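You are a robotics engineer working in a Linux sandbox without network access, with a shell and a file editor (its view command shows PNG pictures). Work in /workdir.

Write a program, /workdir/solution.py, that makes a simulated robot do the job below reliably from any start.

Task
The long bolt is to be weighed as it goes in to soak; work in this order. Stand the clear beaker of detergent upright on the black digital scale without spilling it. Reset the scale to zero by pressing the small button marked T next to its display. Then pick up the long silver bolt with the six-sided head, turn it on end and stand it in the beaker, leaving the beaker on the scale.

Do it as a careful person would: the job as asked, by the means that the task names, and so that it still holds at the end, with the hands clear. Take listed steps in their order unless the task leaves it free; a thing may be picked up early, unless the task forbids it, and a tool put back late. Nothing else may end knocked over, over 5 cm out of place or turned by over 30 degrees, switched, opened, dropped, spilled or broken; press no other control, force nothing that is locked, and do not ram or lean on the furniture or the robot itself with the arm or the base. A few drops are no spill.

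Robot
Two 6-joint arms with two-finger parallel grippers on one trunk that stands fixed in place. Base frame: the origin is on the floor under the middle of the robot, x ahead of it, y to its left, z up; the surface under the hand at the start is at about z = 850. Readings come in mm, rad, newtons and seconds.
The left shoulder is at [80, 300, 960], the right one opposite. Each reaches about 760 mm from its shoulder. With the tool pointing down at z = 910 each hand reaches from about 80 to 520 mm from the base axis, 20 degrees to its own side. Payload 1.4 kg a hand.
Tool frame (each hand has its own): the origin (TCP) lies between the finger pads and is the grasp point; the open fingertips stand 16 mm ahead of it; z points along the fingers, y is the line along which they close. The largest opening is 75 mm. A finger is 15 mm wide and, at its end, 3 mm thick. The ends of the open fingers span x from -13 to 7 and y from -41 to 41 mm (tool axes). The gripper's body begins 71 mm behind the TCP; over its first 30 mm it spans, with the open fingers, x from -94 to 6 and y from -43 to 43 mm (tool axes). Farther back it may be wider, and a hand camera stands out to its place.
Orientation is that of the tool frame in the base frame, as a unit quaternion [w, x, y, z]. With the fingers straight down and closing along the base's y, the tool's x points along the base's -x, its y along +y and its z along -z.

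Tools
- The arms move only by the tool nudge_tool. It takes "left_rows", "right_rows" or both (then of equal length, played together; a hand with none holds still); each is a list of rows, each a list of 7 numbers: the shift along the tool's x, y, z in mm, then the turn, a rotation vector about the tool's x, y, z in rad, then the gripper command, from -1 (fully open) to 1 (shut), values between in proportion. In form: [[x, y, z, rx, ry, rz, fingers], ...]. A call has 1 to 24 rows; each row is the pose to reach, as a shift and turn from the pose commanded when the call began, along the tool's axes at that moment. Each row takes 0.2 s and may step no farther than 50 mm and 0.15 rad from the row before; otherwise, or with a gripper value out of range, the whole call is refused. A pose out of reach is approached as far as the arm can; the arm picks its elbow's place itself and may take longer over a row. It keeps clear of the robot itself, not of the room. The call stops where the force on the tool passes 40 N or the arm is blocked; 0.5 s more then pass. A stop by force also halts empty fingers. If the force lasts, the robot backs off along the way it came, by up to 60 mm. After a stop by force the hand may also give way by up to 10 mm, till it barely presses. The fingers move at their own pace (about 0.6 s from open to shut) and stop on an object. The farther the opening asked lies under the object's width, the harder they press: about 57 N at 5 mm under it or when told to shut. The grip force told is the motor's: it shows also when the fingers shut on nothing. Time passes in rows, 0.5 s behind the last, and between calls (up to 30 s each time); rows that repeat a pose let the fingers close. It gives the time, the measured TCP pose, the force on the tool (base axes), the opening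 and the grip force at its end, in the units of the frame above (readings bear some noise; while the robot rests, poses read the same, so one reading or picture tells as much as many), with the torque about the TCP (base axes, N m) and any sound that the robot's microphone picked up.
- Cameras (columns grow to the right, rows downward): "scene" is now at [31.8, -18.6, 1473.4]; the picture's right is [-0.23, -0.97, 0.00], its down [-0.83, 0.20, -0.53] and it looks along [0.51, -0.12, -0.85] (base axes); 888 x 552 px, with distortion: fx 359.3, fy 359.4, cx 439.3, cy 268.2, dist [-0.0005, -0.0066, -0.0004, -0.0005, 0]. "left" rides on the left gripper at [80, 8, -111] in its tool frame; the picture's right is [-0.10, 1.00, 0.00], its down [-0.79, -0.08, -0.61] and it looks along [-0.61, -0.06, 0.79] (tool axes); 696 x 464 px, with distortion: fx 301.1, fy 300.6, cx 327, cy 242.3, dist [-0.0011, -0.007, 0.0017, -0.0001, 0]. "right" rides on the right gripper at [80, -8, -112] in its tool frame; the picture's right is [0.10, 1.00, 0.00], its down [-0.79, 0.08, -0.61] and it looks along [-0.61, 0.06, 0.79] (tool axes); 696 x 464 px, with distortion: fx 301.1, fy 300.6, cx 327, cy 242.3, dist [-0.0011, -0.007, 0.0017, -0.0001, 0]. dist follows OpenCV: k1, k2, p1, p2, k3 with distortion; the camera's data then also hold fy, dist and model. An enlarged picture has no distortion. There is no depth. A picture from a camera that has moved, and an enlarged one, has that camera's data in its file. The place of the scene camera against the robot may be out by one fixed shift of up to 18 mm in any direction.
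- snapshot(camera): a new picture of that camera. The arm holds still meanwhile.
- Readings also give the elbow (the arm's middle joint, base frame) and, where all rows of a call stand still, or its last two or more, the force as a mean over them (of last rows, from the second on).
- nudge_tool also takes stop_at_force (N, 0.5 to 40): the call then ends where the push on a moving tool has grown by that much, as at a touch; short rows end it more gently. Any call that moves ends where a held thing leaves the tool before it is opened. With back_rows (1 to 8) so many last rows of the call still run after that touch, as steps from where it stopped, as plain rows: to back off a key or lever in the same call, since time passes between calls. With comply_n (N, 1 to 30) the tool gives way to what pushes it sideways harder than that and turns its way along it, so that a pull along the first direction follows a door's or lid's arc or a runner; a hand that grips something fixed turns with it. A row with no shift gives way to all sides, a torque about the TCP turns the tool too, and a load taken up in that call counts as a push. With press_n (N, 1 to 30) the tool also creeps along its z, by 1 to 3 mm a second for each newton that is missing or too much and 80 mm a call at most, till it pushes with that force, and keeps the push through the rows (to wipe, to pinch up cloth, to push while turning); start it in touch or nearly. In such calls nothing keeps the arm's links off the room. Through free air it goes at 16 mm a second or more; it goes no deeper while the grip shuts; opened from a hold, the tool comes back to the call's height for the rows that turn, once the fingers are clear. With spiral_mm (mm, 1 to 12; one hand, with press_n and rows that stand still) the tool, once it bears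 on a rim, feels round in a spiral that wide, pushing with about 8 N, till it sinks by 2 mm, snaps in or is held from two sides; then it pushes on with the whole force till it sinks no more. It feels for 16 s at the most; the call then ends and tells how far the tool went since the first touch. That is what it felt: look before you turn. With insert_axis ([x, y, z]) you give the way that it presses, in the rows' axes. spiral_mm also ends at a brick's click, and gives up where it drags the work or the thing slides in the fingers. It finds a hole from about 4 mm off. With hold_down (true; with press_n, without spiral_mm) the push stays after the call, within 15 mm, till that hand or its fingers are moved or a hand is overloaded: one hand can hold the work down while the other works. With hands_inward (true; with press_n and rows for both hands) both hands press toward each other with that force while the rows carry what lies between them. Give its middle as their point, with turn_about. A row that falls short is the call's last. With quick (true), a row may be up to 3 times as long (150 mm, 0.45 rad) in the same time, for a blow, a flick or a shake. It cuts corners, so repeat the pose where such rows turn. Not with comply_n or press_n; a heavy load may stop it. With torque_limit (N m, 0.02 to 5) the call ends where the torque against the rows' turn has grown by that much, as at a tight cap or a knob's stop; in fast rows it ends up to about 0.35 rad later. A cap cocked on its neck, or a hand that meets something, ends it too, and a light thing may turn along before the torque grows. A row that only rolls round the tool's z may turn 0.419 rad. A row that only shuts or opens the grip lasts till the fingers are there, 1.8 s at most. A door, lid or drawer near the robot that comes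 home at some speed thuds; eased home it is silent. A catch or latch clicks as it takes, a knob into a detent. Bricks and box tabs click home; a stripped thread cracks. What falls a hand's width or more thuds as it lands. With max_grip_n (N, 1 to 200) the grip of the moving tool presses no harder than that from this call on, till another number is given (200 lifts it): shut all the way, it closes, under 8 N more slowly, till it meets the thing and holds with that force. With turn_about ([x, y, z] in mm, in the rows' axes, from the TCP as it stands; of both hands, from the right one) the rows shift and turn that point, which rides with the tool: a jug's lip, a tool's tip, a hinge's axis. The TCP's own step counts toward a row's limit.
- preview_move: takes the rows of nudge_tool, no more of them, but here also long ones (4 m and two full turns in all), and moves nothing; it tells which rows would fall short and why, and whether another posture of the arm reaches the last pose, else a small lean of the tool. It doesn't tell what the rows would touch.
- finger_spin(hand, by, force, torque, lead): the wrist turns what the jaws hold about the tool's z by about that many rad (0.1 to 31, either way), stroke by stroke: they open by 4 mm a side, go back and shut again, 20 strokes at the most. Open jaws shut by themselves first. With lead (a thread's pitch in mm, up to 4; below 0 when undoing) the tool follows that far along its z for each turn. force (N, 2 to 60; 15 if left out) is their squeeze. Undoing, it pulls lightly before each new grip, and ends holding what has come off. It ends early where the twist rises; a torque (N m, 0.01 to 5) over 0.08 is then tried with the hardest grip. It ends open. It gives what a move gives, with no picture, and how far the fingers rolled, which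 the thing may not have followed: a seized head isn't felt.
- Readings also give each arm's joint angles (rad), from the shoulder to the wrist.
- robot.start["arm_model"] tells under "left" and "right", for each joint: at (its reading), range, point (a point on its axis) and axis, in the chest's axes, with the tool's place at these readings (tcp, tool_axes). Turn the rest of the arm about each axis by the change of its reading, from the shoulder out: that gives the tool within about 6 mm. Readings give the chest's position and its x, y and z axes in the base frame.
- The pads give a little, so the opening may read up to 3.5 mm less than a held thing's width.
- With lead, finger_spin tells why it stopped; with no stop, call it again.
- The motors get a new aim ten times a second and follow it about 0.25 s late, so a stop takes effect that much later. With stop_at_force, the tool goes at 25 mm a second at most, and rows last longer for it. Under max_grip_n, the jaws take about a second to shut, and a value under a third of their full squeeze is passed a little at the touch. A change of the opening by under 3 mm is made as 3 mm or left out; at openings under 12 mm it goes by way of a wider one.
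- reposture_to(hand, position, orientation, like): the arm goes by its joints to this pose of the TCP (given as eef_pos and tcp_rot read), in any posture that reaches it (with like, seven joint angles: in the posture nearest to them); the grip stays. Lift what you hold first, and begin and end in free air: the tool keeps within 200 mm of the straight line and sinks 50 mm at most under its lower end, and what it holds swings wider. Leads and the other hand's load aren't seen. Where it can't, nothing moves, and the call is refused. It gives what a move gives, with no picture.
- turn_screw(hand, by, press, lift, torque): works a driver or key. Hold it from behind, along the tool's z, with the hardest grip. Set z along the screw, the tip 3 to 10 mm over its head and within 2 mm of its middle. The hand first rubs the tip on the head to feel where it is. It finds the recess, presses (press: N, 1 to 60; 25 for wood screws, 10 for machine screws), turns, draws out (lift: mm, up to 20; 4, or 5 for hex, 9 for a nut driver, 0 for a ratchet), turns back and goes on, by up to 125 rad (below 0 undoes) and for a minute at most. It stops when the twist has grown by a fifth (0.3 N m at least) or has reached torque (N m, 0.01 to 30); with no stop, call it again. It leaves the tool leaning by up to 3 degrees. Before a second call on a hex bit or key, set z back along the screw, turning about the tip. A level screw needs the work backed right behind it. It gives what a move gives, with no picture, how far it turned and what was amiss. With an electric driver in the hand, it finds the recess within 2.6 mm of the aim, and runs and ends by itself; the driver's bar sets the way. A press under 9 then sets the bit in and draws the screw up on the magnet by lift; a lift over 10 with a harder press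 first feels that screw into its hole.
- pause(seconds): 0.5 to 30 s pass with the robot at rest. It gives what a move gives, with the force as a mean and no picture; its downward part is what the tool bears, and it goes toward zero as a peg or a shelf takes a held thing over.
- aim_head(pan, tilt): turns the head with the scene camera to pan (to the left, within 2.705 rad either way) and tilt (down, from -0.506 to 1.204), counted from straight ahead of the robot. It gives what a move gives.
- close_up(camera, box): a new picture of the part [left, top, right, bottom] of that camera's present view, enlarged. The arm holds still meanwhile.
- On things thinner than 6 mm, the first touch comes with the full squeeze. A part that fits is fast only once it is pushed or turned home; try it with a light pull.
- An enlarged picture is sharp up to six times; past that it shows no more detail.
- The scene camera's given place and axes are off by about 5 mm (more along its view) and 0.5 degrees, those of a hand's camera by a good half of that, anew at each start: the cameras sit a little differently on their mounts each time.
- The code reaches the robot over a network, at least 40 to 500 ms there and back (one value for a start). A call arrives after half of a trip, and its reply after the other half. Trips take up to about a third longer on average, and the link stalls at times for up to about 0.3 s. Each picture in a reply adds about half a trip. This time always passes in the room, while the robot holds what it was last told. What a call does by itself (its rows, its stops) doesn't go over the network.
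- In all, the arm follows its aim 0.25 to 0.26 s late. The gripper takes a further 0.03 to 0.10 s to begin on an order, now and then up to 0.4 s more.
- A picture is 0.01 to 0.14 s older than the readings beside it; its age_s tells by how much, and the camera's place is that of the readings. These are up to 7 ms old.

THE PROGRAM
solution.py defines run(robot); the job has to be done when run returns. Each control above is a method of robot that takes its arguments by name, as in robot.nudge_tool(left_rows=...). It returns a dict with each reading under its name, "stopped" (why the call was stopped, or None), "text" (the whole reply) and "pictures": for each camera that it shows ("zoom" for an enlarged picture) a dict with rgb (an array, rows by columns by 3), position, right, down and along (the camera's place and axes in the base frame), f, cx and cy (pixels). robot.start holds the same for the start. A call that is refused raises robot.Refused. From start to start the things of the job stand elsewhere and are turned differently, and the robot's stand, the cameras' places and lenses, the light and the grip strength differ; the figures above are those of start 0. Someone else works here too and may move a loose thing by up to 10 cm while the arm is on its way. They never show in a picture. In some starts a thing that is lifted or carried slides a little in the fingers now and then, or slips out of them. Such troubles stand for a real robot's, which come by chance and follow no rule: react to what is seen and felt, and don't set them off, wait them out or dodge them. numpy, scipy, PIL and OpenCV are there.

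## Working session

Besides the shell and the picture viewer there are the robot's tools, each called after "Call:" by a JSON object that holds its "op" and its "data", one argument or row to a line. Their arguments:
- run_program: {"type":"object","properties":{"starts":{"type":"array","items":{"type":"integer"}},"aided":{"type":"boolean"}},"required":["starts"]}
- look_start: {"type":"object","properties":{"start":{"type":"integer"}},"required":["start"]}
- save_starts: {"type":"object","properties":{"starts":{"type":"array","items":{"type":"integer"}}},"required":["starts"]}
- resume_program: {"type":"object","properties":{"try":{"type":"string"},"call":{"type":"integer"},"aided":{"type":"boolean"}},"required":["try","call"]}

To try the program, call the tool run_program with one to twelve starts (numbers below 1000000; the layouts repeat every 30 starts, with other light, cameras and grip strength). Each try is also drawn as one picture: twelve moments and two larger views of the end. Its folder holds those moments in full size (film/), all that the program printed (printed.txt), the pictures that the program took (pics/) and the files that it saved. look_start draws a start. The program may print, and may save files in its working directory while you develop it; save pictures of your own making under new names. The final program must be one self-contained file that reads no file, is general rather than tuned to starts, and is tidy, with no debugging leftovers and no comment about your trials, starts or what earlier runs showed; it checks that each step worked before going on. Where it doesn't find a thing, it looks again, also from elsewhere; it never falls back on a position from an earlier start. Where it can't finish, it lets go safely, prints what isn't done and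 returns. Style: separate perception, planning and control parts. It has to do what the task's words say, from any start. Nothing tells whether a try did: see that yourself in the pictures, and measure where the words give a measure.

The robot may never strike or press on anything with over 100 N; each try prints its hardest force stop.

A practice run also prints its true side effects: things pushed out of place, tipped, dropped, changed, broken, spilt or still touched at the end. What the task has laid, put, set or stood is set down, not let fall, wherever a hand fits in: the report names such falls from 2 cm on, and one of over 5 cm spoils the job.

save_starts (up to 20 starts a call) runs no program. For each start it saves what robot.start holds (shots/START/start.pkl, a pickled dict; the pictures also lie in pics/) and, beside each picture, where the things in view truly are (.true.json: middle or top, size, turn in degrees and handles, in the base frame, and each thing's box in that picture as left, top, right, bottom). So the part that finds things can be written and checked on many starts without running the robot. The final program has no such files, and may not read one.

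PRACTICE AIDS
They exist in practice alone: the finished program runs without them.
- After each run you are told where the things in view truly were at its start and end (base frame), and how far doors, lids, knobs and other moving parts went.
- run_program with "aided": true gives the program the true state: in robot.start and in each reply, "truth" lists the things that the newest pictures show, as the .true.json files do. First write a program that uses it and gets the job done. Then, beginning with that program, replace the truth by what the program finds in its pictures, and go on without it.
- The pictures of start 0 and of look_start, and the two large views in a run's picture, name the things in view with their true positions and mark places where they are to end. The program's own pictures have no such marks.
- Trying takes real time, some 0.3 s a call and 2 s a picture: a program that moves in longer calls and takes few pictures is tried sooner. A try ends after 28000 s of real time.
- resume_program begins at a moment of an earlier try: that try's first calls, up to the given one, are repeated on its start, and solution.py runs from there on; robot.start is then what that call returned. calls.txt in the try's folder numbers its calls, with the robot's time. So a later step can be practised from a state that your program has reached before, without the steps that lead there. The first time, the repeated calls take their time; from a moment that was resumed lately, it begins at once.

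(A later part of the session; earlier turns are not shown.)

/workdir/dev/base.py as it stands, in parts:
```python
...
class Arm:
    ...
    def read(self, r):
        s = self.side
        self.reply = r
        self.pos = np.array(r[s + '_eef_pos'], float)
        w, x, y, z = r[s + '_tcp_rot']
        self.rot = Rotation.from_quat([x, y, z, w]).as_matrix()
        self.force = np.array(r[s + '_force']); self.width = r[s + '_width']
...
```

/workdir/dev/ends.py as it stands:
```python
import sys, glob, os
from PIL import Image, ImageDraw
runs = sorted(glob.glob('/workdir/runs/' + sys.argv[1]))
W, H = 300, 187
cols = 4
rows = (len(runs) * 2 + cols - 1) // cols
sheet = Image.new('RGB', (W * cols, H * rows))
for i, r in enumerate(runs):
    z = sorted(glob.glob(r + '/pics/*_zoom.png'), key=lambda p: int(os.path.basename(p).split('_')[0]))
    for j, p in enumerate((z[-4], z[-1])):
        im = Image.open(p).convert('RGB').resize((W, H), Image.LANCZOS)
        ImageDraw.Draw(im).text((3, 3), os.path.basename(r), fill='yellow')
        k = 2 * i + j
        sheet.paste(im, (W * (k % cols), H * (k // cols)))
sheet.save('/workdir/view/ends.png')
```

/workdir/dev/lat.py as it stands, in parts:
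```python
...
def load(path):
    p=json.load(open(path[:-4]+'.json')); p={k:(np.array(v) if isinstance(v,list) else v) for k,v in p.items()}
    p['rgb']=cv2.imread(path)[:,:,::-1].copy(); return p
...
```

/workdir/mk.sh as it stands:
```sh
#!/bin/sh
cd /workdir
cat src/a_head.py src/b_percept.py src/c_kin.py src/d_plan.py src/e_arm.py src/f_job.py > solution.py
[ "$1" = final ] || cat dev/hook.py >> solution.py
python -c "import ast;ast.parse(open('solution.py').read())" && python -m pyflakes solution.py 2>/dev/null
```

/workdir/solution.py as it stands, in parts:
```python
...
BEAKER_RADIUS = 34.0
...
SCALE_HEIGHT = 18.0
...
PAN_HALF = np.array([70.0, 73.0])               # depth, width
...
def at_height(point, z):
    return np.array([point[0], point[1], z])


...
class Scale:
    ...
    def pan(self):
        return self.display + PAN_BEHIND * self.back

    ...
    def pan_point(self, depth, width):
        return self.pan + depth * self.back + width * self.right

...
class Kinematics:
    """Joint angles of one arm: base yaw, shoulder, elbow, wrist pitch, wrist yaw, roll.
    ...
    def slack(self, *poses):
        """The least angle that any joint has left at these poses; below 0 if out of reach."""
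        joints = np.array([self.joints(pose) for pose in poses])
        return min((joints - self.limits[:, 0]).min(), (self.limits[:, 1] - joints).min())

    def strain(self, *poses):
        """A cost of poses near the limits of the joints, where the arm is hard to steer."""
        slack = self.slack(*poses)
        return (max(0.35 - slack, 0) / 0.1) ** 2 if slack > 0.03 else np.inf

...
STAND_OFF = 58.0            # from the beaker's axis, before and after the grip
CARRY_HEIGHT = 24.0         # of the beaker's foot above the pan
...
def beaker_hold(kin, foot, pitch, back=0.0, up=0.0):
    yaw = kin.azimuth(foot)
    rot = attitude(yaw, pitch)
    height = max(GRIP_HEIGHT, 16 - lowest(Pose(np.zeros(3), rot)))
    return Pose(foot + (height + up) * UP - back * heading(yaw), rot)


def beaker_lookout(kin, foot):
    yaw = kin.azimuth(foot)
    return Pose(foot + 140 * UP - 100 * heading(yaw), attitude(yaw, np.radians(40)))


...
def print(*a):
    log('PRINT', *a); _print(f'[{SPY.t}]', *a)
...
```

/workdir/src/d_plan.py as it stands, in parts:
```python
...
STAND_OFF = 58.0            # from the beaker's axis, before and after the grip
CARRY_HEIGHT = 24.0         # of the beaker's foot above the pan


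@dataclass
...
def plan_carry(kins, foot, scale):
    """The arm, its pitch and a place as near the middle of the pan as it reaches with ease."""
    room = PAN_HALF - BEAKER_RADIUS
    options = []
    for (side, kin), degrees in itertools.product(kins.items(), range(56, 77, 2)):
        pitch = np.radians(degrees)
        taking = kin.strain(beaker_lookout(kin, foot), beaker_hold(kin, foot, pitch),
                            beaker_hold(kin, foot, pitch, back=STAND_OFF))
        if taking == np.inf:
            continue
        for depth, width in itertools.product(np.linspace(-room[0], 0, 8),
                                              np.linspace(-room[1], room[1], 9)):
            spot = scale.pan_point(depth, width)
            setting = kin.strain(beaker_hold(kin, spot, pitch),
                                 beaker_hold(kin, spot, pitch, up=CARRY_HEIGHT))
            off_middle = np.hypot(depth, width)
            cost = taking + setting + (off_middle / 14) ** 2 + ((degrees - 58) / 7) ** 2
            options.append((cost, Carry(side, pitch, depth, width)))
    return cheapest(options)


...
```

```bash
cd /workdir && ./mk.sh final && cat > dev/t_carry.py <<'EOF'
import sys, pickle, json, itertools, numpy as np
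sys.path.insert(0, '/workdir')
import solution as S
from solution import *
def plan2(kins, foot, scale, margin):
    room = PAN_HALF - BEAKER_RADIUS
    options = []
    for (side, kin), degrees in itertools.product(kins.items(), range(56, 77, 2)):
        pitch = np.radians(degrees)
        poses = [beaker_lookout(kin, foot), beaker_hold(kin, foot, pitch), beaker_hold(kin, foot, pitch, back=STAND_OFF)]
        if margin is not None: poses.append(beaker_hold(kin, foot, pitch, back=-margin, up=SCALE_HEIGHT + CARRY_HEIGHT))
        taking = kin.strain(*poses)
        if taking == np.inf: continue
        for depth, width in itertools.product(np.linspace(-room[0], 0, 8), np.linspace(-room[1], room[1], 9)):
            spot = scale.pan_point(depth, width)
            setting = kin.strain(beaker_hold(kin, spot, pitch), beaker_hold(kin, spot, pitch, up=CARRY_HEIGHT))
            cost = taking + setting + (np.hypot(depth, width) / 14) ** 2 + ((degrees - 58) / 7) ** 2
            options.append((cost, side, degrees, depth, width))
    return min(options, default=None)
def spare(kin, foot, pitch, up):
    for m in range(0, 60):
        if kin.slack(beaker_hold(kin, foot, pitch, back=-m, up=up)) < -0.06: return m
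    return 60
for n in range(30):
    st = pickle.load(open(f'/workdir/shots/{n}/start.pkl', 'rb'))
    T = {}
    for c in ('scene', 'left', 'right'):
        for t in json.load(open(f'/workdir/shots/{n}/pics/000_{c}.true.json'))['things']: T[t['name']] = t
    if 'small digital scale tare button' not in T or 'cup of bath detergent' not in T: print(n, 'missing'); continue
    kins = {s: Kinematics(st['arm_model'][s], np.array(st['chest position'])) for s in ('left', 'right')}
    b = np.array(T['small digital scale tare button']['centre']); right = np.array([0, -1.0, 0])
    scale = Scale(at_height(b - 55 * right, 868), at_height(b, 871), right)
    foot = at_height(T['cup of bath detergent']['centre'], 850)
    out = []
    for m in (None, 15):
        c, side, deg, d, w = plan2(kins, foot, scale, m)
        out.append(f"{side[0]} p{deg} {d:3.0f} {w:3.0f} c{c:4.1f} spare {spare(kins[side], foot, np.radians(deg), 42):2d}/{spare(kins[side], scale.pan_point(d, w), np.radians(deg), 24):2d}")
    print(n, foot[:2], scale.pan[:2], ' | '.join(out if out[0][:13] != out[1][:13] else out[:1]))
EOF
python dev/t_carry.py
```

```text
python3.13: can't open file '/workdir/dev/t_carry.py': [Errno 2] No such file or directory
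```

```bash
cd /workdir && ./mk.sh final; cat > dev/t_carry.py <<'EOF'
import sys, pickle, json, itertools, numpy as np
sys.path.insert(0, '/workdir')
from solution import *
def plan2(kins, foot, scale, margin):
    room = PAN_HALF - BEAKER_RADIUS
    options = []
    for (side, kin), degrees in itertools.product(kins.items(), range(56, 77, 2)):
        pitch = np.radians(degrees)
        poses = [beaker_lookout(kin, foot), beaker_hold(kin, foot, pitch), beaker_hold(kin, foot, pitch, back=STAND_OFF)]
        if margin is not None: poses.append(beaker_hold(kin, foot, pitch, back=-margin, up=SCALE_HEIGHT + CARRY_HEIGHT))
        taking = kin.strain(*poses)
        if taking == np.inf: continue
        for depth, width in itertools.product(np.linspace(-room[0], 0, 8), np.linspace(-room[1], room[1], 9)):
            spot = scale.pan_point(depth, width)
            setting = kin.strain(beaker_hold(kin, spot, pitch), beaker_hold(kin, spot, pitch, up=CARRY_HEIGHT))
            cost = taking + setting + (np.hypot(depth, width) / 14) ** 2 + ((degrees - 58) / 7) ** 2
            options.append((cost, side, degrees, depth, width))
    return min(options, default=None)
def spare(kin, foot, pitch, up):
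    for m in range(0, 60):
        if kin.slack(beaker_hold(kin, foot, pitch, back=-m, up=up)) < -0.06: return m
    return 60
for n in range(30):
    st = pickle.load(open(f'/workdir/shots/{n}/start.pkl', 'rb'))
    T = {}
    for c in ('scene', 'left', 'right'):
        for t in json.load(open(f'/workdir/shots/{n}/pics/000_{c}.true.json'))['things']: T[t['name']] = t
    if 'small digital scale tare button' not in T or 'cup of bath detergent' not in T: print(n, 'missing'); continue
    kins = {s: Kinematics(st['arm_model'][s], np.array(st['chest position'])) for s in ('left', 'right')}
    b = np.array(T['small digital scale tare button']['centre']); right = np.array([0, -1.0, 0])
    scale = Scale(at_height(b - 55 * right, 868), at_height(b, 871), right)
    foot = at_height(T['cup of bath detergent']['centre'], 850)
    out = []
    for m in (None, 15):
        c, side, deg, d, w = plan2(kins, foot, scale, m)
        out.append(f"{side[0]} p{deg} {d:3.0f} {w:3.0f} c{c:4.1f} spare {spare(kins[side], foot, np.radians(deg), 42):2d}/{spare(kins[side], scale.pan_point(d, w), np.radians(deg), 24):2d}")
    print(n, foot[:2], scale.pan[:2], ' | '.join(out if out[0][:13] != out[1][:13] else out[:1]))
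EOF
python dev/t_carry.py
```

```text
0 [480. 173.] [728.  20.] l p68 -10 -10 c 3.2 spare 60/15
1 [527. 228.] [678. -30.] l p64  -5   0 c 0.9 spare 60/17
2 [531. 222.] [678. -30.] l p64  -5   0 c 0.9 spare 60/16
3 [448. 102.] [678.  20.] l p60   0   0 c 0.1 spare 60/19
4 [495. 118.] [728. -80.] r p64  -5   0 c 1.2 spare 60/14
5 [505. 232.] [728.  20.] l p68 -10 -10 c 3.2 spare 60/15
6 [414. 158.] [678.  20.] l p58  -5   0 c 0.2 spare 60/16
7 [461. 230.] [678. -30.] r p60   0   0 c 0.1 spare 33/23
8 [428. 170.] [678. -30.] r p60   0   0 c 0.1 spare 60/23
9 [486. 102.] [678. -80.] r p58   0   0 c 0.0 spare 60/34
10 [462.  28.] [678. -30.] r p60   0   0 c 0.1 spare 60/23
11 [433. 189.] [678.  20.] l p60   0   0 c 0.1 spare 60/19
12 [563. 130.] [728. -80.] r p64  -5   0 c 1.2 spare 51/14
13 [508. 208.] [778. -30.] r p76 -31  10 c13.2 spare 60/11
14 [530. 154.] [678. -30.] r p60   0   0 c 0.1 spare 45/24
15 [546. 142.] [ 678. -130.] r p58   0   0 c 0.0 spare 33/49
16 [474.  52.] [678. -30.] r p60   0   0 c 0.1 spare 60/23
17 [448. 148.] [678. -30.] r p60   0   0 c 0.1 spare 60/24
18 [436. 161.] [728. -30.] r p68 -10   0 c 2.7 spare 60/15
19 [462. 175.] [678. -30.] r p60   0   0 c 0.1 spare 60/24
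20 [552. 308.] [678.  20.] l p60   0   0 c 0.1 spare 60/20
21 [589. 208.] [728. -30.] l p72 -21 -10 c 6.8 spare 60/15
22 [465. 228.] [678. -30.] r p60   0   0 c 0.1 spare 32/23
23 [518. 194.] [678. -80.] r p58   0   0 c 0.0 spare 17/34 | r p62   0   0 c 0.4 spare 32/49
24 [498. 213.] [678. -30.] r p60   0   0 c 0.1 spare 23/24 | r p62   0   0 c 0.4 spare 31/31
25 [517. 214.] [728.  20.] l p68 -10 -10 c 3.2 spare 60/15
26 [468. 228.] [678. -30.] r p60   0   0 c 0.1 spare 31/23
27 [450. 244.] [728.  20.] l p66 -15 -10 c 4.5 spare 60/13
28 [419. 128.] [678. -30.] r p60   0   0 c 0.1 spare 60/23
29 [489.  94.] [678. -30.] r p60   0   0 c 0.1 spare 60/23
```

```bash
cd /workdir && python - <<'EOF'
def sub(path, old, new):
    s = open(path).read()
    assert s.count(old) == 1, (path, old, s.count(old))
    open(path, 'w').write(s.replace(old, new))
P='src/d_plan.py'
sub(P, '''CARRY_HEIGHT = 24.0         # of the beaker's foot above the pan
''', '''CARRY_HEIGHT = 24.0         # of the beaker's foot above the pan
SPARE_REACH = 15.0          # in case the hand finds the beaker farther off than the head did
''')
sub(P, '''        taking = kin.strain(beaker_lookout(kin, foot), beaker_hold(kin, foot, pitch),
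                            beaker_hold(kin, foot, pitch, back=STAND_OFF))
''', '''        lifted = beaker_hold(kin, foot, pitch, back=-SPARE_REACH, up=SCALE_HEIGHT + CARRY_HEIGHT)
        taking = kin.strain(beaker_lookout(kin, foot), beaker_hold(kin, foot, pitch), lifted,
                            beaker_hold(kin, foot, pitch, back=STAND_OFF))
''')
EOF
./mk.sh final; awk 'length>100' solution.py; grep -c "" solution.py; grep -n -i "truth\|open(\|pickle\|import os" solution.py; cp solution.py dev/final_020.py
```

```text
1498
```

Call:
{"op": "run_program", "data": {
  "starts": [200,201,203,204,207,210,211,212,213,214],
  "aided": false
}}

```text
start 200: the program ran to its end; ended at 172 s after 147 calls; force stops 0; side effects: none; picture: runs/020_start200/film.png
truly, at the start (base frame, mm): cup of bath detergent middle [552.0, 308.0, 897.0], turned 175.0 degrees; small digital scale pan top [678.0, 20.0, 868.0], turned -90.0 degrees; small digital scale tare button middle [574.0, -35.0, 869.0], slid to -0.0 (shut 0.0, open 2.0); long hex bolt middle [439.0, 3.0, 856.0], turned -99.0 degrees; face gear middle [505.0, -310.0, 857.0], turned -90.0 degrees; scorched armature middle [420.0, -500.0, 871.0], turned -90.0 degrees; new armature middle [495.0, -500.0, 871.0], turned -90.0 degrees; grease brush middle [345.0, -520.0, 858.0], turned -90.0 degrees; ball bearing started in its seat middle [625.0, -350.0, 872.0], slid to 0.0 (shut 0.0, open 6.0); motor end shield middle [625.0, -350.0, 860.0], turned -90.0 degrees; fuse test key middle [621.0, -556.0, 880.0], slid to -0.0 (shut 0.0, open 2.0); hammer plug middle [637.0, 616.0, 866.0], turned -60.0 degrees; cartridge fuse middle [610.0, -639.0, 855.0], turned -90.0 degrees; crank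 gear in the case middle [664.0, 456.0, 917.0], turned to -0.0 degrees (shut 0.0, open 360.0); armature tester switch middle [729.0, -544.0, 885.0], turned to -9.0 degrees (shut -9.0, open 9.0); cartridge fuse middle [640.0, -639.0, 855.0], turned -90.0 degrees
truly, at the end (base frame, mm): cup of bath detergent middle [673.0, 14.0, 915.0], turned 148.0 degrees; small digital scale tare button middle [574.0, -35.0, 869.0], slid to -0.0 (shut 0.0, open 2.0); long hex bolt middle [672.0, 6.0, 934.0], turned 159.0 degrees; scorched armature middle [420.0, -500.0, 871.0], turned -90.0 degrees; grease brush middle [345.0, -520.0, 858.0], turned -90.0 degrees; new armature middle [495.0, -500.0, 871.0], turned -90.0 degrees; face gear middle [505.0, -310.0, 857.0], turned -90.0 degrees; crank gear in the case middle [664.0, 456.0, 917.0], turned to -0.0 degrees (shut 0.0, open 360.0); ball bearing started in its seat middle [625.0, -350.0, 872.0], slid to 0.0 (shut 0.0, open 6.0); fuse test key middle [621.0, -556.0, 880.0], slid to -0.0 (shut 0.0, open 2.0); motor end shield middle [625.0, -350.0, 860.0], turned -90.0 degrees; hammer gear case middle [720.0, 356.0, 894.0], turned -67.0 degrees; hammer plug middle [637.0, 616.0, 866.0], turned -60.0 degrees; cartridge fuse middle [610.0, -639.0, 855.0], turned -90.0 degrees
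truly, parts that move: small digital scale tare button slides from 0 (shut) to 2 (open) mm: -0 at the start, -0 to 1 on the way, -0 at the end; ball bearing started in its seat slides from 0 (shut) to 6 (open) mm: 0 at the start, 0 to 0 on the way, 0 at the end; fuse test key slides from 0 (shut) to 2 (open) mm: -0 at the start, -0 to -0 on the way, -0 at the end; crank gear in the case turns from 0 (shut) to 360 (open) degrees: -0 at the start, -0 to -0 on the way, -0 at the end; armature tester switch turns from -9 (shut) to 9 (open) degrees: -9 at the start, -9 to -9 on the way, -9 at the end; press ram slides from 0 (shut) to 32 (open) mm: 0 at the start, 0 to 0 on the way, 0 at the end; hammer armature turns from 0 (shut) to 360 (open) degrees: -0 at the start, -0 to -0 on the way, -0 at the end; bit case lid turns from 0 (shut) to 170 (open) degrees: -0 at the start, -0 to -0 on the way, -0 at the end

start 201: the program ran to its end; ended at 204 s after 179 calls; force stops 0; side effects: none; picture: runs/020_start201/film.png
truly, at the start (base frame, mm): cup of bath detergent middle [589.0, 208.0, 897.0], turned 177.0 degrees; small digital scale pan top [728.0, -30.0, 868.0], turned -90.0 degrees; small digital scale tare button middle [624.0, -85.0, 869.0], slid to -0.0 (shut 0.0, open 2.0); long hex bolt middle [564.0, -255.0, 856.0], turned 159.0 degrees; face gear middle [555.0, -360.0, 857.0], turned -90.0 degrees; scorched armature middle [470.0, -550.0, 871.0], turned -90.0 degrees; grease brush middle [395.0, -570.0, 858.0], turned -90.0 degrees; new armature middle [545.0, -550.0, 871.0], turned -90.0 degrees; motor end shield middle [675.0, -400.0, 860.0], turned -90.0 degrees; crank gear in the case middle [714.0, 406.0, 917.0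], turned to -0.0 degrees (shut 0.0, open 360.0); hammer gear case middle [770.0, 306.0, 894.0], turned -67.0 degrees; hammer plug middle [687.0, 566.0, 866.0], turned -60.0 degrees; fuse test key middle [671.0, -606.0, 880.0], slid to -0.0 (shut 0.0, open 2.0); small digital scale middle [710.0, -30.0, 859.0], turned -90.0 degrees; hammer armature middle [796.0, 459.0, 893.0], turned to -0.0 degrees (shut 0.0, open 360.0)
truly, at the end (base frame, mm): cup of bath detergent middle [711.0, -25.0, 915.0], turned 160.0 degrees; small digital scale pan top [728.0, -30.0, 868.0], turned -90.0 degrees; small digital scale tare button middle [624.0, -85.0, 869.0], slid to -0.0 (shut 0.0, open 2.0); long hex bolt middle [702.0, -25.0, 927.0], turned 20.0 degrees; scorched armature middle [470.0, -550.0, 871.0], turned -90.0 degrees; grease brush middle [395.0, -570.0, 858.0], turned -90.0 degrees; face gear middle [555.0, -360.0, 857.0], turned -90.0 degrees; new armature middle [545.0, -550.0, 871.0], turned -90.0 degrees; crank gear in the case middle [714.0, 406.0, 917.0], turned to -0.0 degrees (shut 0.0, open 360.0); ball bearing started in its seat middle [675.0, -400.0, 872.0], slid to 0.0 (shut 0.0, open 6.0); motor end shield middle [675.0, -400.0, 860.0], turned -90.0 degrees; hammer plug middle [687.0, 566.0, 866.0], turned -60.0 degrees; fuse test key middle [671.0, -606.0, 880.0], slid to -0.0 (shut 0.0, open 2.0)
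truly, parts that move: small digital scale tare button slides from 0 (shut) to 2 (open) mm: -0 at the start, -0 to 0.4 on the way, -0 at the end; crank gear in the case turns from 0 (shut) to 360 (open) degrees: -0 at the start, -0 to -0 on the way, -0 at the end; fuse test key slides from 0 (shut) to 2 (open) mm: -0 at the start, -0 to -0 on the way, -0 at the end; hammer armature turns from 0 (shut) to 360 (open) degrees: -0 at the start, -0 to -0 on the way, -0 at the end; press ram slides from 0 (shut) to 32 (open) mm: 0 at the start, 0 to 0 on the way, 0 at the end; ball bearing started in its seat slides from 0 (shut) to 6 (open) mm: 0 at the start, 0 to 0 on the way, 0 at the end; bit case lid turns from 0 (shut) to 170 (open) degrees: -0 at the start, -0 to -0 on the way, -0 at the end; armature tester switch turns from -9 (shut) to 9 (open) degrees: -9 at the start, -9 to -9 on the way, -9 at the end

start 203: the program ran to its end; ended at 188 s after 154 calls; force stops 0; side effects: none; picture: runs/020_start203/film.png
truly, at the start (base frame, mm): cup of bath detergent middle [518.0, 194.0, 897.0], turned 38.0 degrees; small digital scale pan top [678.0, -80.0, 868.0], turned -90.0 degrees; small digital scale tare button middle [574.0, -135.0, 869.0], slid to -0.0 (shut 0.0, open 2.0); long hex bolt middle [455.0, -237.0, 856.0], turned 104.0 degrees; face gear middle [505.0, -410.0, 857.0], turned -90.0 degrees; motor end shield middle [625.0, -450.0, 860.0], turned -90.0 degrees; hammer gear case middle [720.0, 256.0, 894.0], turned -67.0 degrees; new armature middle [495.0, -600.0, 871.0], turned -90.0 degrees; hammer plug middle [637.0, 516.0, 866.0], turned -60.0 degrees; small digital scale middle [660.0, -80.0, 859.0], turned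 -90.0 degrees; hammer armature middle [746.0, 409.0, 893.0], turned to -0.0 degrees (shut 0.0, open 360.0); press ram middle [790.0, -370.0, 1042.0], slid to 0.0 (shut 0.0, open 32.0); flange screw middle [842.0, 294.0, 856.0], turned 94.0 degrees
truly, at the end (base frame, mm): cup of bath detergent middle [679.0, -78.0, 915.0], turned 11.0 degrees; small digital scale pan top [678.0, -80.0, 868.0], turned -90.0 degrees; small digital scale tare button middle [574.0, -135.0, 869.0], slid to -0.0 (shut 0.0, open 2.0); long hex bolt middle [668.0, -64.0, 932.0], turned -33.0 degrees; face gear middle [505.0, -410.0, 857.0], turned -90.0 degrees; scorched armature middle [420.0, -600.0, 871.0], turned -90.0 degrees; new armature middle [495.0, -600.0, 871.0], turned -90.0 degrees; crank gear in the case middle [664.0, 356.0, 917.0], turned to -0.0 degrees (shut 0.0, open 360.0); grease brush middle [345.0, -620.0, 858.0], turned -90.0 degrees; ball bearing started in its seat middle [625.0, -450.0, 872.0], slid to 0.0 (shut 0.0, open 6.0); motor end shield middle [625.0, -450.0, 860.0], turned -90.0 degrees; hammer plug middle [637.0, 516.0, 866.0], turned -60.0 degrees; hammer gear case middle [720.0, 256.0, 894.0], turned -67.0 degrees; press ram middle [790.0, -370.0, 1042.0], slid to 0.0 (shut 0.0, open 32.0); hammer armature middle [746.0, 409.0, 893.0], turned to -0.0 degrees (shut 0.0, open 360.0)
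truly, parts that move: small digital scale tare button slides from 0 (shut) to 2 (open) mm: -0 at the start, -0 to 0.3 on the way, -0 at the end; hammer armature turns from 0 (shut) to 360 (open) degrees: -0 at the start, -0 to -0 on the way, -0 at the end; press ram slides from 0 (shut) to 32 (open) mm: 0 at the start, 0 to 0 on the way, 0 at the end; crank gear in the case turns from 0 (shut) to 360 (open) degrees: -0 at the start, -0 to -0 on the way, -0 at the end; ball bearing started in its seat slides from 0 (shut) to 6 (open) mm: 0 at the start, 0 to 0 on the way, 0 at the end; press lever turns from 0 (shut) to 140 (open) degrees: -0 at the start, -0 to -0 on the way, -0 at the end; bit case lid turns from 0 (shut) to 170 (open) degrees: -0 at the start, -0 to -0 on the way, -0 at the end

start 204: the program ran to its end; ended at 168 s after 141 calls; force stops 0; side effects: none; picture: runs/020_start204/film.png
truly, at the start (base frame, mm): cup of bath detergent middle [498.0, 213.0, 897.0], turned 109.0 degrees; small digital scale pan top [678.0, -30.0, 868.0], turned -90.0 degrees; small digital scale tare button middle [574.0, -85.0, 869.0], slid to -0.0 (shut 0.0, open 2.0); long hex bolt middle [504.0, -120.0, 856.0], turned 90.0 degrees; face gear middle [505.0, -360.0, 857.0], turned -90.0 degrees; motor end shield middle [625.0, -400.0, 860.0], turned -90.0 degrees; scorched armature middle [420.0, -550.0, 871.0], turned -90.0 degrees; new armature middle [495.0, -550.0, 871.0], turned -90.0 degrees; grease brush middle [345.0, -570.0, 858.0], turned -90.0 degrees; crank gear in the case middle [664.0, 406.0, 917.0], turned to -0.0 degrees (shut 0.0, open 360.0); small digital scale middle [660.0, -30.0, 859.0], turned -90.0 degrees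; fuse test key middle [621.0, -606.0, 880.0], slid to -0.0 (shut 0.0, open 2.0); hammer gear case middle [720.0, 306.0, 894.0], turned -67.0 degrees; press ram middle [790.0, -320.0, 1042.0], slid to 0.0 (shut 0.0, open 32.0); hammer plug middle [637.0, 566.0, 866.0], turned -60.0 degrees; armature tester switch middle [729.0, -594.0, 885.0], turned to -9.0 degrees (shut -9.0, open 9.0)
truly, at the end (base frame, mm): cup of bath detergent middle [678.0, -35.0, 915.0], turned 91.0 degrees; small digital scale pan top [678.0, -30.0, 868.0], turned -90.0 degrees; small digital scale tare button middle [574.0, -85.0, 869.0], slid to -0.0 (shut 0.0, open 2.0); long hex bolt middle [671.0, -32.0, 927.0], turned 14.0 degrees; scorched armature middle [420.0, -550.0, 871.0], turned -90.0 degrees; face gear middle [505.0, -360.0, 857.0], turned -90.0 degrees; new armature middle [495.0, -550.0, 871.0], turned -90.0 degrees; grease brush middle [345.0, -570.0, 858.0], turned -90.0 degrees; crank gear in the case middle [664.0, 406.0, 917.0], turned to -0.0 degrees (shut 0.0, open 360.0); ball bearing started in its seat middle [625.0, -400.0, 872.0], slid to 0.0 (shut 0.0, open 6.0); motor end shield middle [625.0, -400.0, 860.0], turned -90.0 degrees; fuse test key middle [621.0, -606.0, 880.0], slid to -0.0 (shut 0.0, open 2.0); hammer plug middle [637.0, 566.0, 866.0], turned -60.0 degrees; hammer gear case middle [720.0, 306.0, 894.0], turned -67.0 degrees; press ram middle [790.0, -320.0, 1042.0], slid to 0.0 (shut 0.0, open 32.0); hammer armature middle [746.0, 459.0, 893.0], turned to -0.0 degrees (shut 0.0, open 360.0)
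truly, parts that move: small digital scale tare button slides from 0 (shut) to 2 (open) mm: -0 at the start, -0 to 0.6 on the way, -0 at the end; crank gear in the case turns from 0 (shut) to 360 (open) degrees: -0 at the start, -0 to -0 on the way, -0 at the end; fuse test key slides from 0 (shut) to 2 (open) mm: -0 at the start, -0 to -0 on the way, -0 at the end; press ram slides from 0 (shut) to 32 (open) mm: 0 at the start, 0 to 0 on the way, 0 at the end; armature tester switch turns from -9 (shut) to 9 (open) degrees: -9 at the start, -9 to -9 on the way, -9 at the end; hammer armature turns from 0 (shut) to 360 (open) degrees: -0 at the start, -0 to -0 on the way, -0 at the end; ball bearing started in its seat slides from 0 (shut) to 6 (open) mm: 0 at the start, 0 to 0 on the way, 0 at the end; bit case lid turns from 0 (shut) to 170 (open) degrees: -0 at the start, -0 to -0 on the way, -0 at the end

start 207: the program ran to its end; ended at 315 s after 213 calls; force stops 0; side effects: none; picture: runs/020_start207/film.png
truly, at the start (base frame, mm): cup of bath detergent middle [450.0, 244.0, 897.0], turned -51.0 degrees; small digital scale pan top [728.0, 20.0, 868.0], turned -90.0 degrees; small digital scale tare button middle [624.0, -35.0, 869.0], slid to -0.0 (shut 0.0, open 2.0); long hex bolt middle [394.0, -123.0, 856.0], turned 174.0 degrees; face gear middle [555.0, -310.0, 857.0], turned -90.0 degrees; scorched armature middle [470.0, -500.0, 871.0], turned -90.0 degrees; grease brush middle [395.0, -520.0, 858.0], turned -90.0 degrees; new armature middle [545.0, -500.0, 871.0], turned -90.0 degrees; ball bearing started in its seat middle [675.0, -350.0, 872.0], slid to 0.0 (shut 0.0, open 6.0); motor end shield middle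 [675.0, -350.0, 860.0], turned -90.0 degrees; fuse test key middle [671.0, -556.0, 880.0], slid to -0.0 (shut 0.0, open 2.0); cartridge fuse middle [660.0, -639.0, 855.0], turned -90.0 degrees; crank gear in the case middle [714.0, 456.0, 917.0], turned to -0.0 degrees (shut 0.0, open 360.0); small digital scale middle [710.0, 20.0, 859.0], turned -90.0 degrees
truly, at the end (base frame, mm): cup of bath detergent middle [716.0, 24.0, 915.0], turned -67.0 degrees; small digital scale pan top [728.0, 20.0, 868.0], turned -90.0 degrees; small digital scale tare button middle [624.0, -35.0, 869.0], slid to -0.0 (shut 0.0, open 2.0); long hex bolt middle [711.0, 19.0, 927.0], turned 18.0 degrees; scorched armature middle [470.0, -500.0, 871.0], turned -90.0 degrees; grease brush middle [395.0, -520.0, 858.0], turned -90.0 degrees; new armature middle [545.0, -500.0, 871.0], turned -90.0 degrees; face gear middle [555.0, -310.0, 857.0], turned -90.0 degrees; crank gear in the case middle [714.0, 456.0, 917.0], turned to -0.0 degrees (shut 0.0, open 360.0); ball bearing started in its seat middle [675.0, -350.0, 872.0], slid to 0.0 (shut 0.0, open 6.0); fuse test key middle [671.0, -556.0, 880.0], slid to -0.0 (shut 0.0, open 2.0); motor end shield middle [675.0, -350.0, 860.0], turned -90.0 degrees; vice jaw middle [360.0, -800.0, 920.0], slid to 0.0 (shut 0.0, open 80.0); hammer gear case middle [770.0, 356.0, 894.0], turned -67.0 degrees
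truly, parts that move: small digital scale tare button slides from 0 (shut) to 2 (open) mm: -0 at the start, -0 to 1.3 on the way, -0 at the end; ball bearing started in its seat slides from 0 (shut) to 6 (open) mm: 0 at the start, 0 to 0 on the way, 0 at the end; fuse test key slides from 0 (shut) to 2 (open) mm: -0 at the start, -0 to -0 on the way, -0 at the end; crank gear in the case turns from 0 (shut) to 360 (open) degrees: -0 at the start, -0 to -0 on the way, -0 at the end; press ram slides from 0 (shut) to 32 (open) mm: 0 at the start, 0 to 0 on the way, 0 at the end; armature tester switch turns from -9 (shut) to 9 (open) degrees: -9 at the start, -9 to -9 on the way, -9 at the end; vice jaw slides from 0 (shut) to 80 (open) mm: 0 at the start, 0 to 0 on the way, 0 at the end; hammer armature turns from 0 (shut) to 360 (open) degrees: -0 at the start, -0 to -0 on the way, -0 at the end

start 210: the program ran to its end; ended at 262 s after 178 calls; force stops 0; side effects: none; picture: runs/020_start210/film.png
truly, at the start (base frame, mm): cup of bath detergent middle [480.0, 173.0, 897.0], turned -59.0 degrees; small digital scale pan top [728.0, 20.0, 868.0], turned -90.0 degrees; small digital scale tare button middle [624.0, -35.0, 869.0], slid to -0.0 (shut 0.0, open 2.0); long hex bolt middle [451.0, -87.0, 856.0], turned -124.0 degrees; face gear middle [555.0, -310.0, 857.0], turned -90.0 degrees; scorched armature middle [470.0, -500.0, 871.0], turned -90.0 degrees; grease brush middle [395.0, -520.0, 858.0], turned -90.0 degrees; new armature middle [545.0, -500.0, 871.0], turned -90.0 degrees; ball bearing started in its seat middle [675.0, -350.0, 872.0], slid to 0.0 (shut 0.0, open 6.0); motor end shield middle [675.0, -350.0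, 860.0], turned -90.0 degrees; hammer gear case middle [770.0, 356.0, 894.0], turned -67.0 degrees; fuse test key middle [671.0, -556.0, 880.0], slid to -0.0 (shut 0.0, open 2.0); small digital scale middle [710.0, 20.0, 859.0], turned -90.0 degrees; hammer plug middle [687.0, 616.0, 866.0], turned -60.0 degrees; cartridge fuse middle [660.0, -639.0, 855.0], turned -90.0 degrees; hammer armature middle [796.0, 509.0, 893.0], turned to -0.0 degrees (shut 0.0, open 360.0)
truly, at the end (base frame, mm): cup of bath detergent middle [724.0, 26.0, 915.0], turned -64.0 degrees; small digital scale pan top [728.0, 20.0, 868.0], turned -90.0 degrees; small digital scale tare button middle [624.0, -35.0, 869.0], slid to -0.0 (shut 0.0, open 2.0); long hex bolt middle [719.0, 25.0, 926.0], turned -8.0 degrees; scorched armature middle [470.0, -500.0, 871.0], turned -90.0 degrees; grease brush middle [395.0, -520.0, 858.0], turned -90.0 degrees; new armature middle [545.0, -500.0, 871.0], turned -90.0 degrees; face gear middle [555.0, -310.0, 857.0], turned -90.0 degrees; crank gear in the case middle [714.0, 456.0, 917.0], turned to -0.0 degrees (shut 0.0, open 360.0); ball bearing started in its seat middle [675.0, -350.0, 872.0], slid to 0.0 (shut 0.0, open 6.0); fuse test key middle [671.0, -556.0, 880.0], slid to -0.0 (shut 0.0, open 2.0); motor end shield middle [675.0, -350.0, 860.0], turned -90.0 degrees; hammer gear case middle [770.0, 356.0, 894.0], turned -67.0 degrees
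truly, parts that move: small digital scale tare button slides from 0 (shut) to 2 (open) mm: -0 at the start, -0 to 0.3 on the way, -0 at the end; ball bearing started in its seat slides from 0 (shut) to 6 (open) mm: 0 at the start, 0 to 0 on the way, 0 at the end; fuse test key slides from 0 (shut) to 2 (open) mm: -0 at the start, -0 to -0 on the way, -0 at the end; hammer armature turns from 0 (shut) to 360 (open) degrees: -0 at the start, -0 to -0 on the way, -0 at the end; press ram slides from 0 (shut) to 32 (open) mm: 0 at the start, 0 to 0 on the way, 0 at the end; armature tester switch turns from -9 (shut) to 9 (open) degrees: -9 at the start, -9 to -9 on the way, -9 at the end; crank gear in the case turns from 0 (shut) to 360 (open) degrees: -0 at the start, -0 to -0 on the way, -0 at the end; vice jaw slides from 0 (shut) to 80 (open) mm: 0 at the start, 0 to 0 on the way, 0 at the end

start 211: the program ran to its end; ended at 151 s after 132 calls; force stops 0; side effects: none; picture: runs/020_start211/film.png
truly, at the start (base frame, mm): cup of bath detergent middle [527.0, 228.0, 897.0], turned 176.0 degrees; small digital scale pan top [678.0, -30.0, 868.0], turned -90.0 degrees; small digital scale tare button middle [574.0, -85.0, 869.0], slid to -0.0 (shut 0.0, open 2.0); long hex bolt middle [412.0, -204.0, 856.0], turned -163.0 degrees; face gear middle [505.0, -360.0, 857.0], turned -90.0 degrees; motor end shield middle [625.0, -400.0, 860.0], turned -90.0 degrees; scorched armature middle [420.0, -550.0, 871.0], turned -90.0 degrees; new armature middle [495.0, -550.0, 871.0], turned -90.0 degrees; grease brush middle [345.0, -570.0, 858.0], turned -90.0 degrees; crank gear in the case middle [664.0, 406.0, 917.0], turned to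 -0.0 degrees (shut 0.0, open 360.0); small digital scale middle [660.0, -30.0, 859.0], turned -90.0 degrees; fuse test key middle [621.0, -606.0, 880.0], slid to -0.0 (shut 0.0, open 2.0); hammer gear case middle [720.0, 306.0, 894.0], turned -67.0 degrees; press ram middle [790.0, -320.0, 1042.0], slid to 0.0 (shut 0.0, open 32.0); hammer plug middle [637.0, 566.0, 866.0], turned -60.0 degrees; armature tester switch middle [729.0, -594.0, 885.0], turned to -9.0 degrees (shut -9.0, open 9.0)
truly, at the end (base frame, mm): cup of bath detergent middle [672.0, -32.0, 915.0], turned 156.0 degrees; small digital scale pan top [678.0, -30.0, 868.0], turned -90.0 degrees; small digital scale tare button middle [574.0, -85.0, 869.0], slid to -0.0 (shut 0.0, open 2.0); long hex bolt middle [668.0, -26.0, 934.0], turned -157.0 degrees; scorched armature middle [420.0, -550.0, 871.0], turned -90.0 degrees; face gear middle [505.0, -360.0, 857.0], turned -90.0 degrees; new armature middle [495.0, -550.0, 871.0], turned -90.0 degrees; grease brush middle [345.0, -570.0, 858.0], turned -90.0 degrees; ball bearing started in its seat middle [625.0, -400.0, 872.0], slid to 0.0 (shut 0.0, open 6.0); crank gear in the case middle [664.0, 406.0, 917.0], turned to -0.0 degrees (shut 0.0, open 360.0); motor end shield middle [625.0, -400.0, 860.0], turned -90.0 degrees; fuse test key middle [621.0, -606.0, 880.0], slid to -0.0 (shut 0.0, open 2.0); hammer plug middle [637.0, 566.0, 866.0], turned -60.0 degrees; hammer gear case middle [720.0, 306.0, 894.0], turned -67.0 degrees; press ram middle [790.0, -320.0, 1042.0], slid to 0.0 (shut 0.0, open 32.0); hammer armature middle [746.0, 459.0, 893.0], turned to -0.0 degrees (shut 0.0, open 360.0)
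truly, parts that move: small digital scale tare button slides from 0 (shut) to 2 (open) mm: -0 at the start, -0 to 0.2 on the way, -0 at the end; crank gear in the case turns from 0 (shut) to 360 (open) degrees: -0 at the start, -0 to -0 on the way, -0 at the end; fuse test key slides from 0 (shut) to 2 (open) mm: -0 at the start, -0 to -0 on the way, -0 at the end; press ram slides from 0 (shut) to 32 (open) mm: 0 at the start, 0 to 0 on the way, 0 at the end; armature tester switch turns from -9 (shut) to 9 (open) degrees: -9 at the start, -9 to -9 on the way, -9 at the end; hammer armature turns from 0 (shut) to 360 (open) degrees: -0 at the start, -0 to -0 on the way, -0 at the end; ball bearing started in its seat slides from 0 (shut) to 6 (open) mm: 0 at the start, 0 to 0 on the way, 0 at the end; bit case lid turns from 0 (shut) to 170 (open) degrees: -0 at the start, -0 to -0 on the way, -0 at the end

start 212: the program ran to its end; ended at 196 s after 142 calls; force stops 0; side effects: none; picture: runs/020_start212/film.png
truly, at the start (base frame, mm): cup of bath detergent middle [531.0, 222.0, 897.0], turned 86.0 degrees; small digital scale pan top [678.0, -30.0, 868.0], turned -90.0 degrees; small digital scale tare button middle [574.0, -85.0, 869.0], slid to -0.0 (shut 0.0, open 2.0); long hex bolt middle [478.0, -194.0, 856.0], turned 156.0 degrees; face gear middle [505.0, -360.0, 857.0], turned -90.0 degrees; ball bearing started in its seat middle [625.0, -400.0, 872.0], slid to 0.0 (shut 0.0, open 6.0); motor end shield middle [625.0, -400.0, 860.0], turned -90.0 degrees; scorched armature middle [420.0, -550.0, 871.0], turned -90.0 degrees; new armature middle [495.0, -550.0, 871.0], turned -90.0 degrees; grease brush middle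 [345.0, -570.0, 858.0], turned -90.0 degrees; hammer gear case middle [720.0, 306.0, 894.0], turned -67.0 degrees; hammer plug middle [637.0, 566.0, 866.0], turned -60.0 degrees; small digital scale middle [660.0, -30.0, 859.0], turned -90.0 degrees; fuse test key middle [621.0, -606.0, 880.0], slid to -0.0 (shut 0.0, open 2.0); hammer armature middle [746.0, 459.0, 893.0], turned to -0.0 degrees (shut 0.0, open 360.0); press ram middle [790.0, -320.0, 1042.0], slid to 0.0 (shut 0.0, open 32.0)
truly, at the end (base frame, mm): cup of bath detergent middle [673.0, -39.0, 915.0], turned 70.0 degrees; small digital scale pan top [678.0, -30.0, 868.0], turned -90.0 degrees; small digital scale tare button middle [574.0, -85.0, 869.0], slid to -0.0 (shut 0.0, open 2.0); long hex bolt middle [686.0, -26.0, 932.0], turned -146.0 degrees; scorched armature middle [420.0, -550.0, 871.0], turned -90.0 degrees; face gear middle [505.0, -360.0, 857.0], turned -90.0 degrees; new armature middle [495.0, -550.0, 871.0], turned -90.0 degrees; grease brush middle [345.0, -570.0, 858.0], turned -90.0 degrees; crank gear in the case middle [664.0, 406.0, 917.0], turned to -0.0 degrees (shut 0.0, open 360.0); ball bearing started in its seat middle [625.0, -400.0, 872.0], slid to 0.0 (shut 0.0, open 6.0); motor end shield middle [625.0, -400.0, 860.0], turned -90.0 degrees; hammer plug middle [637.0, 566.0, 866.0], turned -60.0 degrees; fuse test key middle [621.0, -606.0, 880.0], slid to -0.0 (shut 0.0, open 2.0); hammer gear case middle [720.0, 306.0, 894.0], turned -67.0 degrees; press ram middle [790.0, -320.0, 1042.0], slid to 0.0 (shut 0.0, open 32.0); hammer armature middle [746.0, 459.0, 893.0], turned to -0.0 degrees (shut 0.0, open 360.0)
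truly, parts that move: small digital scale tare button slides from 0 (shut) to 2 (open) mm: -0 at the start, -0 to 0.6 on the way, -0 at the end; ball bearing started in its seat slides from 0 (shut) to 6 (open) mm: 0 at the start, 0 to 0 on the way, 0 at the end; fuse test key slides from 0 (shut) to 2 (open) mm: -0 at the start, -0 to -0 on the way, -0 at the end; hammer armature turns from 0 (shut) to 360 (open) degrees: -0 at the start, -0 to -0 on the way, -0 at the end; press ram slides from 0 (shut) to 32 (open) mm: 0 at the start, 0 to 0 on the way, 0 at the end; armature tester switch turns from -9 (shut) to 9 (open) degrees: -9 at the start, -9 to -9 on the way, -9 at the end; crank gear in the case turns from 0 (shut) to 360 (open) degrees: -0 at the start, -0 to -0 on the way, -0 at the end; bit case lid turns from 0 (shut) to 170 (open) degrees: -0 at the start, -0 to -0 on the way, -0 at the end
Looking again: the bolt is no longer where it was.

start 213: the program ran to its end; ended at 199 s after 148 calls; force stops 0; side effects: none; picture: runs/020_start213/film.png
truly, at the start (base frame, mm): cup of bath detergent middle [448.0, 102.0, 897.0], turned -70.0 degrees; small digital scale pan top [678.0, 20.0, 868.0], turned -90.0 degrees; small digital scale tare button middle [574.0, -35.0, 869.0], slid to -0.0 (shut 0.0, open 2.0); long hex bolt middle [411.0, -99.0, 856.0], turned 102.0 degrees; face gear middle [505.0, -310.0, 857.0], turned -90.0 degrees; scorched armature middle [420.0, -500.0, 871.0], turned -90.0 degrees; new armature middle [495.0, -500.0, 871.0], turned -90.0 degrees; grease brush middle [345.0, -520.0, 858.0], turned -90.0 degrees; ball bearing started in its seat middle [625.0, -350.0, 872.0], slid to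 0.0 (shut 0.0, open 6.0); motor end shield middle [625.0, -350.0, 860.0], turned -90.0 degrees; hammer gear case middle [720.0, 356.0, 894.0], turned -67.0 degrees; fuse test key middle [621.0, -556.0, 880.0], slid to -0.0 (shut 0.0, open 2.0); small digital scale middle [660.0, 20.0, 859.0], turned -90.0 degrees; hammer plug middle [637.0, 616.0, 866.0], turned -60.0 degrees; cartridge fuse middle [610.0, -639.0, 855.0], turned -90.0 degrees; hammer armature middle [746.0, 509.0, 893.0], turned to -0.0 degrees (shut 0.0, open 360.0)
truly, at the end (base frame, mm): cup of bath detergent middle [681.0, 18.0, 915.0], turned -68.0 degrees; small digital scale pan top [678.0, 20.0, 868.0], turned -90.0 degrees; small digital scale tare button middle [574.0, -35.0, 869.0], slid to -0.0 (shut 0.0, open 2.0); long hex bolt middle [676.0, 14.0, 927.0], turned 38.0 degrees; scorched armature middle [420.0, -500.0, 871.0], turned -90.0 degrees; grease brush middle [345.0, -520.0, 858.0], turned -90.0 degrees; new armature middle [495.0, -500.0, 871.0], turned -90.0 degrees; face gear middle [505.0, -310.0, 857.0], turned -90.0 degrees; crank gear in the case middle [664.0, 456.0, 917.0], turned to -0.0 degrees (shut 0.0, open 360.0); ball bearing started in its seat middle [625.0, -350.0, 872.0], slid to 0.0 (shut 0.0, open 6.0); motor end shield middle [625.0, -350.0, 860.0], turned -90.0 degrees; fuse test key middle [621.0, -556.0, 880.0], slid to -0.0 (shut 0.0, open 2.0); hammer gear case middle [720.0, 356.0, 894.0], turned -67.0 degrees; hammer plug middle [637.0, 616.0, 866.0], turned -60.0 degrees; cartridge fuse middle [610.0, -639.0, 855.0], turned -90.0 degrees
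truly, parts that move: small digital scale tare button slides from 0 (shut) to 2 (open) mm: -0 at the start, -0 to 1.2 on the way, -0 at the end; ball bearing started in its seat slides from 0 (shut) to 6 (open) mm: 0 at the start, 0 to 0 on the way, 0 at the end; fuse test key slides from 0 (shut) to 2 (open) mm: -0 at the start, -0 to -0 on the way, -0 at the end; hammer armature turns from 0 (shut) to 360 (open) degrees: -0 at the start, -0 to -0 on the way, -0 at the end; armature tester switch turns from -9 (shut) to 9 (open) degrees: -9 at the start, -9 to -9 on the way, -9 at the end; press ram slides from 0 (shut) to 32 (open) mm: 0 at the start, 0 to 0 on the way, 0 at the end; crank gear in the case turns from 0 (shut) to 360 (open) degrees: -0 at the start, -0 to -0 on the way, -0 at the end; bit case lid turns from 0 (shut) to 170 (open) degrees: -0 at the start, -0 to -0 on the way, -0 at the end

start 214: the program ran to its end; ended at 173 s after 139 calls; force stops 0; side effects: none; picture: runs/020_start214/film.png
truly, at the start (base frame, mm): cup of bath detergent middle [495.0, 118.0, 897.0], turned 78.0 degrees; small digital scale pan top [728.0, -80.0, 868.0], turned -90.0 degrees; small digital scale tare button middle [624.0, -135.0, 869.0], slid to -0.0 (shut 0.0, open 2.0); long hex bolt middle [514.0, -104.0, 856.0], turned 78.0 degrees; face gear middle [555.0, -410.0, 857.0], turned -90.0 degrees; scorched armature middle [470.0, -600.0, 871.0], turned -90.0 degrees; crank gear in the case middle [714.0, 356.0, 917.0], turned to -0.0 degrees (shut 0.0, open 360.0); new armature middle [545.0, -600.0, 871.0], turned -90.0 degrees; hammer gear case middle [770.0, 256.0, 894.0], turned -67.0 degrees; hammer plug middle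 [687.0, 516.0, 866.0], turned -60.0 degrees; small digital scale middle [710.0, -80.0, 859.0], turned -90.0 degrees; hammer armature middle [796.0, 409.0, 893.0], turned to -0.0 degrees (shut 0.0, open 360.0); fuse test key middle [671.0, -656.0, 880.0], slid to -0.0 (shut 0.0, open 2.0)
truly, at the end (base frame, mm): cup of bath detergent middle [719.0, -80.0, 915.0], turned 59.0 degrees; small digital scale pan top [728.0, -80.0, 868.0], turned -90.0 degrees; small digital scale tare button middle [624.0, -135.0, 869.0], slid to -0.0 (shut 0.0, open 2.0); long hex bolt middle [715.0, -80.0, 927.0], turned 14.0 degrees; face gear middle [555.0, -410.0, 857.0], turned -90.0 degrees; scorched armature middle [470.0, -600.0, 871.0], turned -90.0 degrees; grease brush middle [395.0, -620.0, 858.0], turned -90.0 degrees; new armature middle [545.0, -600.0, 871.0], turned -90.0 degrees; crank gear in the case middle [714.0, 356.0, 917.0], turned to -0.0 degrees (shut 0.0, open 360.0); ball bearing started in its seat middle [675.0, -450.0, 872.0], slid to 0.0 (shut 0.0, open 6.0); motor end shield middle [675.0, -450.0, 860.0], turned -90.0 degrees; hammer plug middle [687.0, 516.0, 866.0], turned -60.0 degrees
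truly, parts that move: small digital scale tare button slides from 0 (shut) to 2 (open) mm: -0 at the start, -0 to 0.1 on the way, -0 at the end; crank gear in the case turns from 0 (shut) to 360 (open) degrees: -0 at the start, -0 to -0 on the way, -0 at the end; hammer armature turns from 0 (shut) to 360 (open) degrees: -0 at the start, -0 to -0 on the way, -0 at the end; fuse test key slides from 0 (shut) to 2 (open) mm: -0 at the start, -0 to -0 on the way, -0 at the end; press ram slides from 0 (shut) to 32 (open) mm: 0 at the start, 0 to 0 on the way, 0 at the end; ball bearing started in its seat slides from 0 (shut) to 6 (open) mm: 0 at the start, 0 to 0 on the way, 0 at the end; bit case lid turns from 0 (shut) to 170 (open) degrees: -0 at the start, -0 to -0 on the way, -0 at the end; press lever turns from 0 (shut) to 140 (open) degrees: -0 at the start, -0 to -0 on the way, -0 at the end
```

```bash
cd /workdir && python dev/ends.py '020*'; for r in runs/020*; do echo $r $(grep -c snapshot $r/calls.txt) $(grep -c aim_head $r/calls.txt) "$(cat $r/printed.txt)"; done
```

```text
runs/020_start200 5 1 
runs/020_start201 7 1 
runs/020_start203 5 1 
runs/020_start204 5 1 
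runs/020_start207 11 5 
runs/020_start210 7 1 
runs/020_start211 5 1 
runs/020_start212 7 1 Looking again: the bolt is no longer where it was.
runs/020_start213 5 1 
runs/020_start214 5 1 
```

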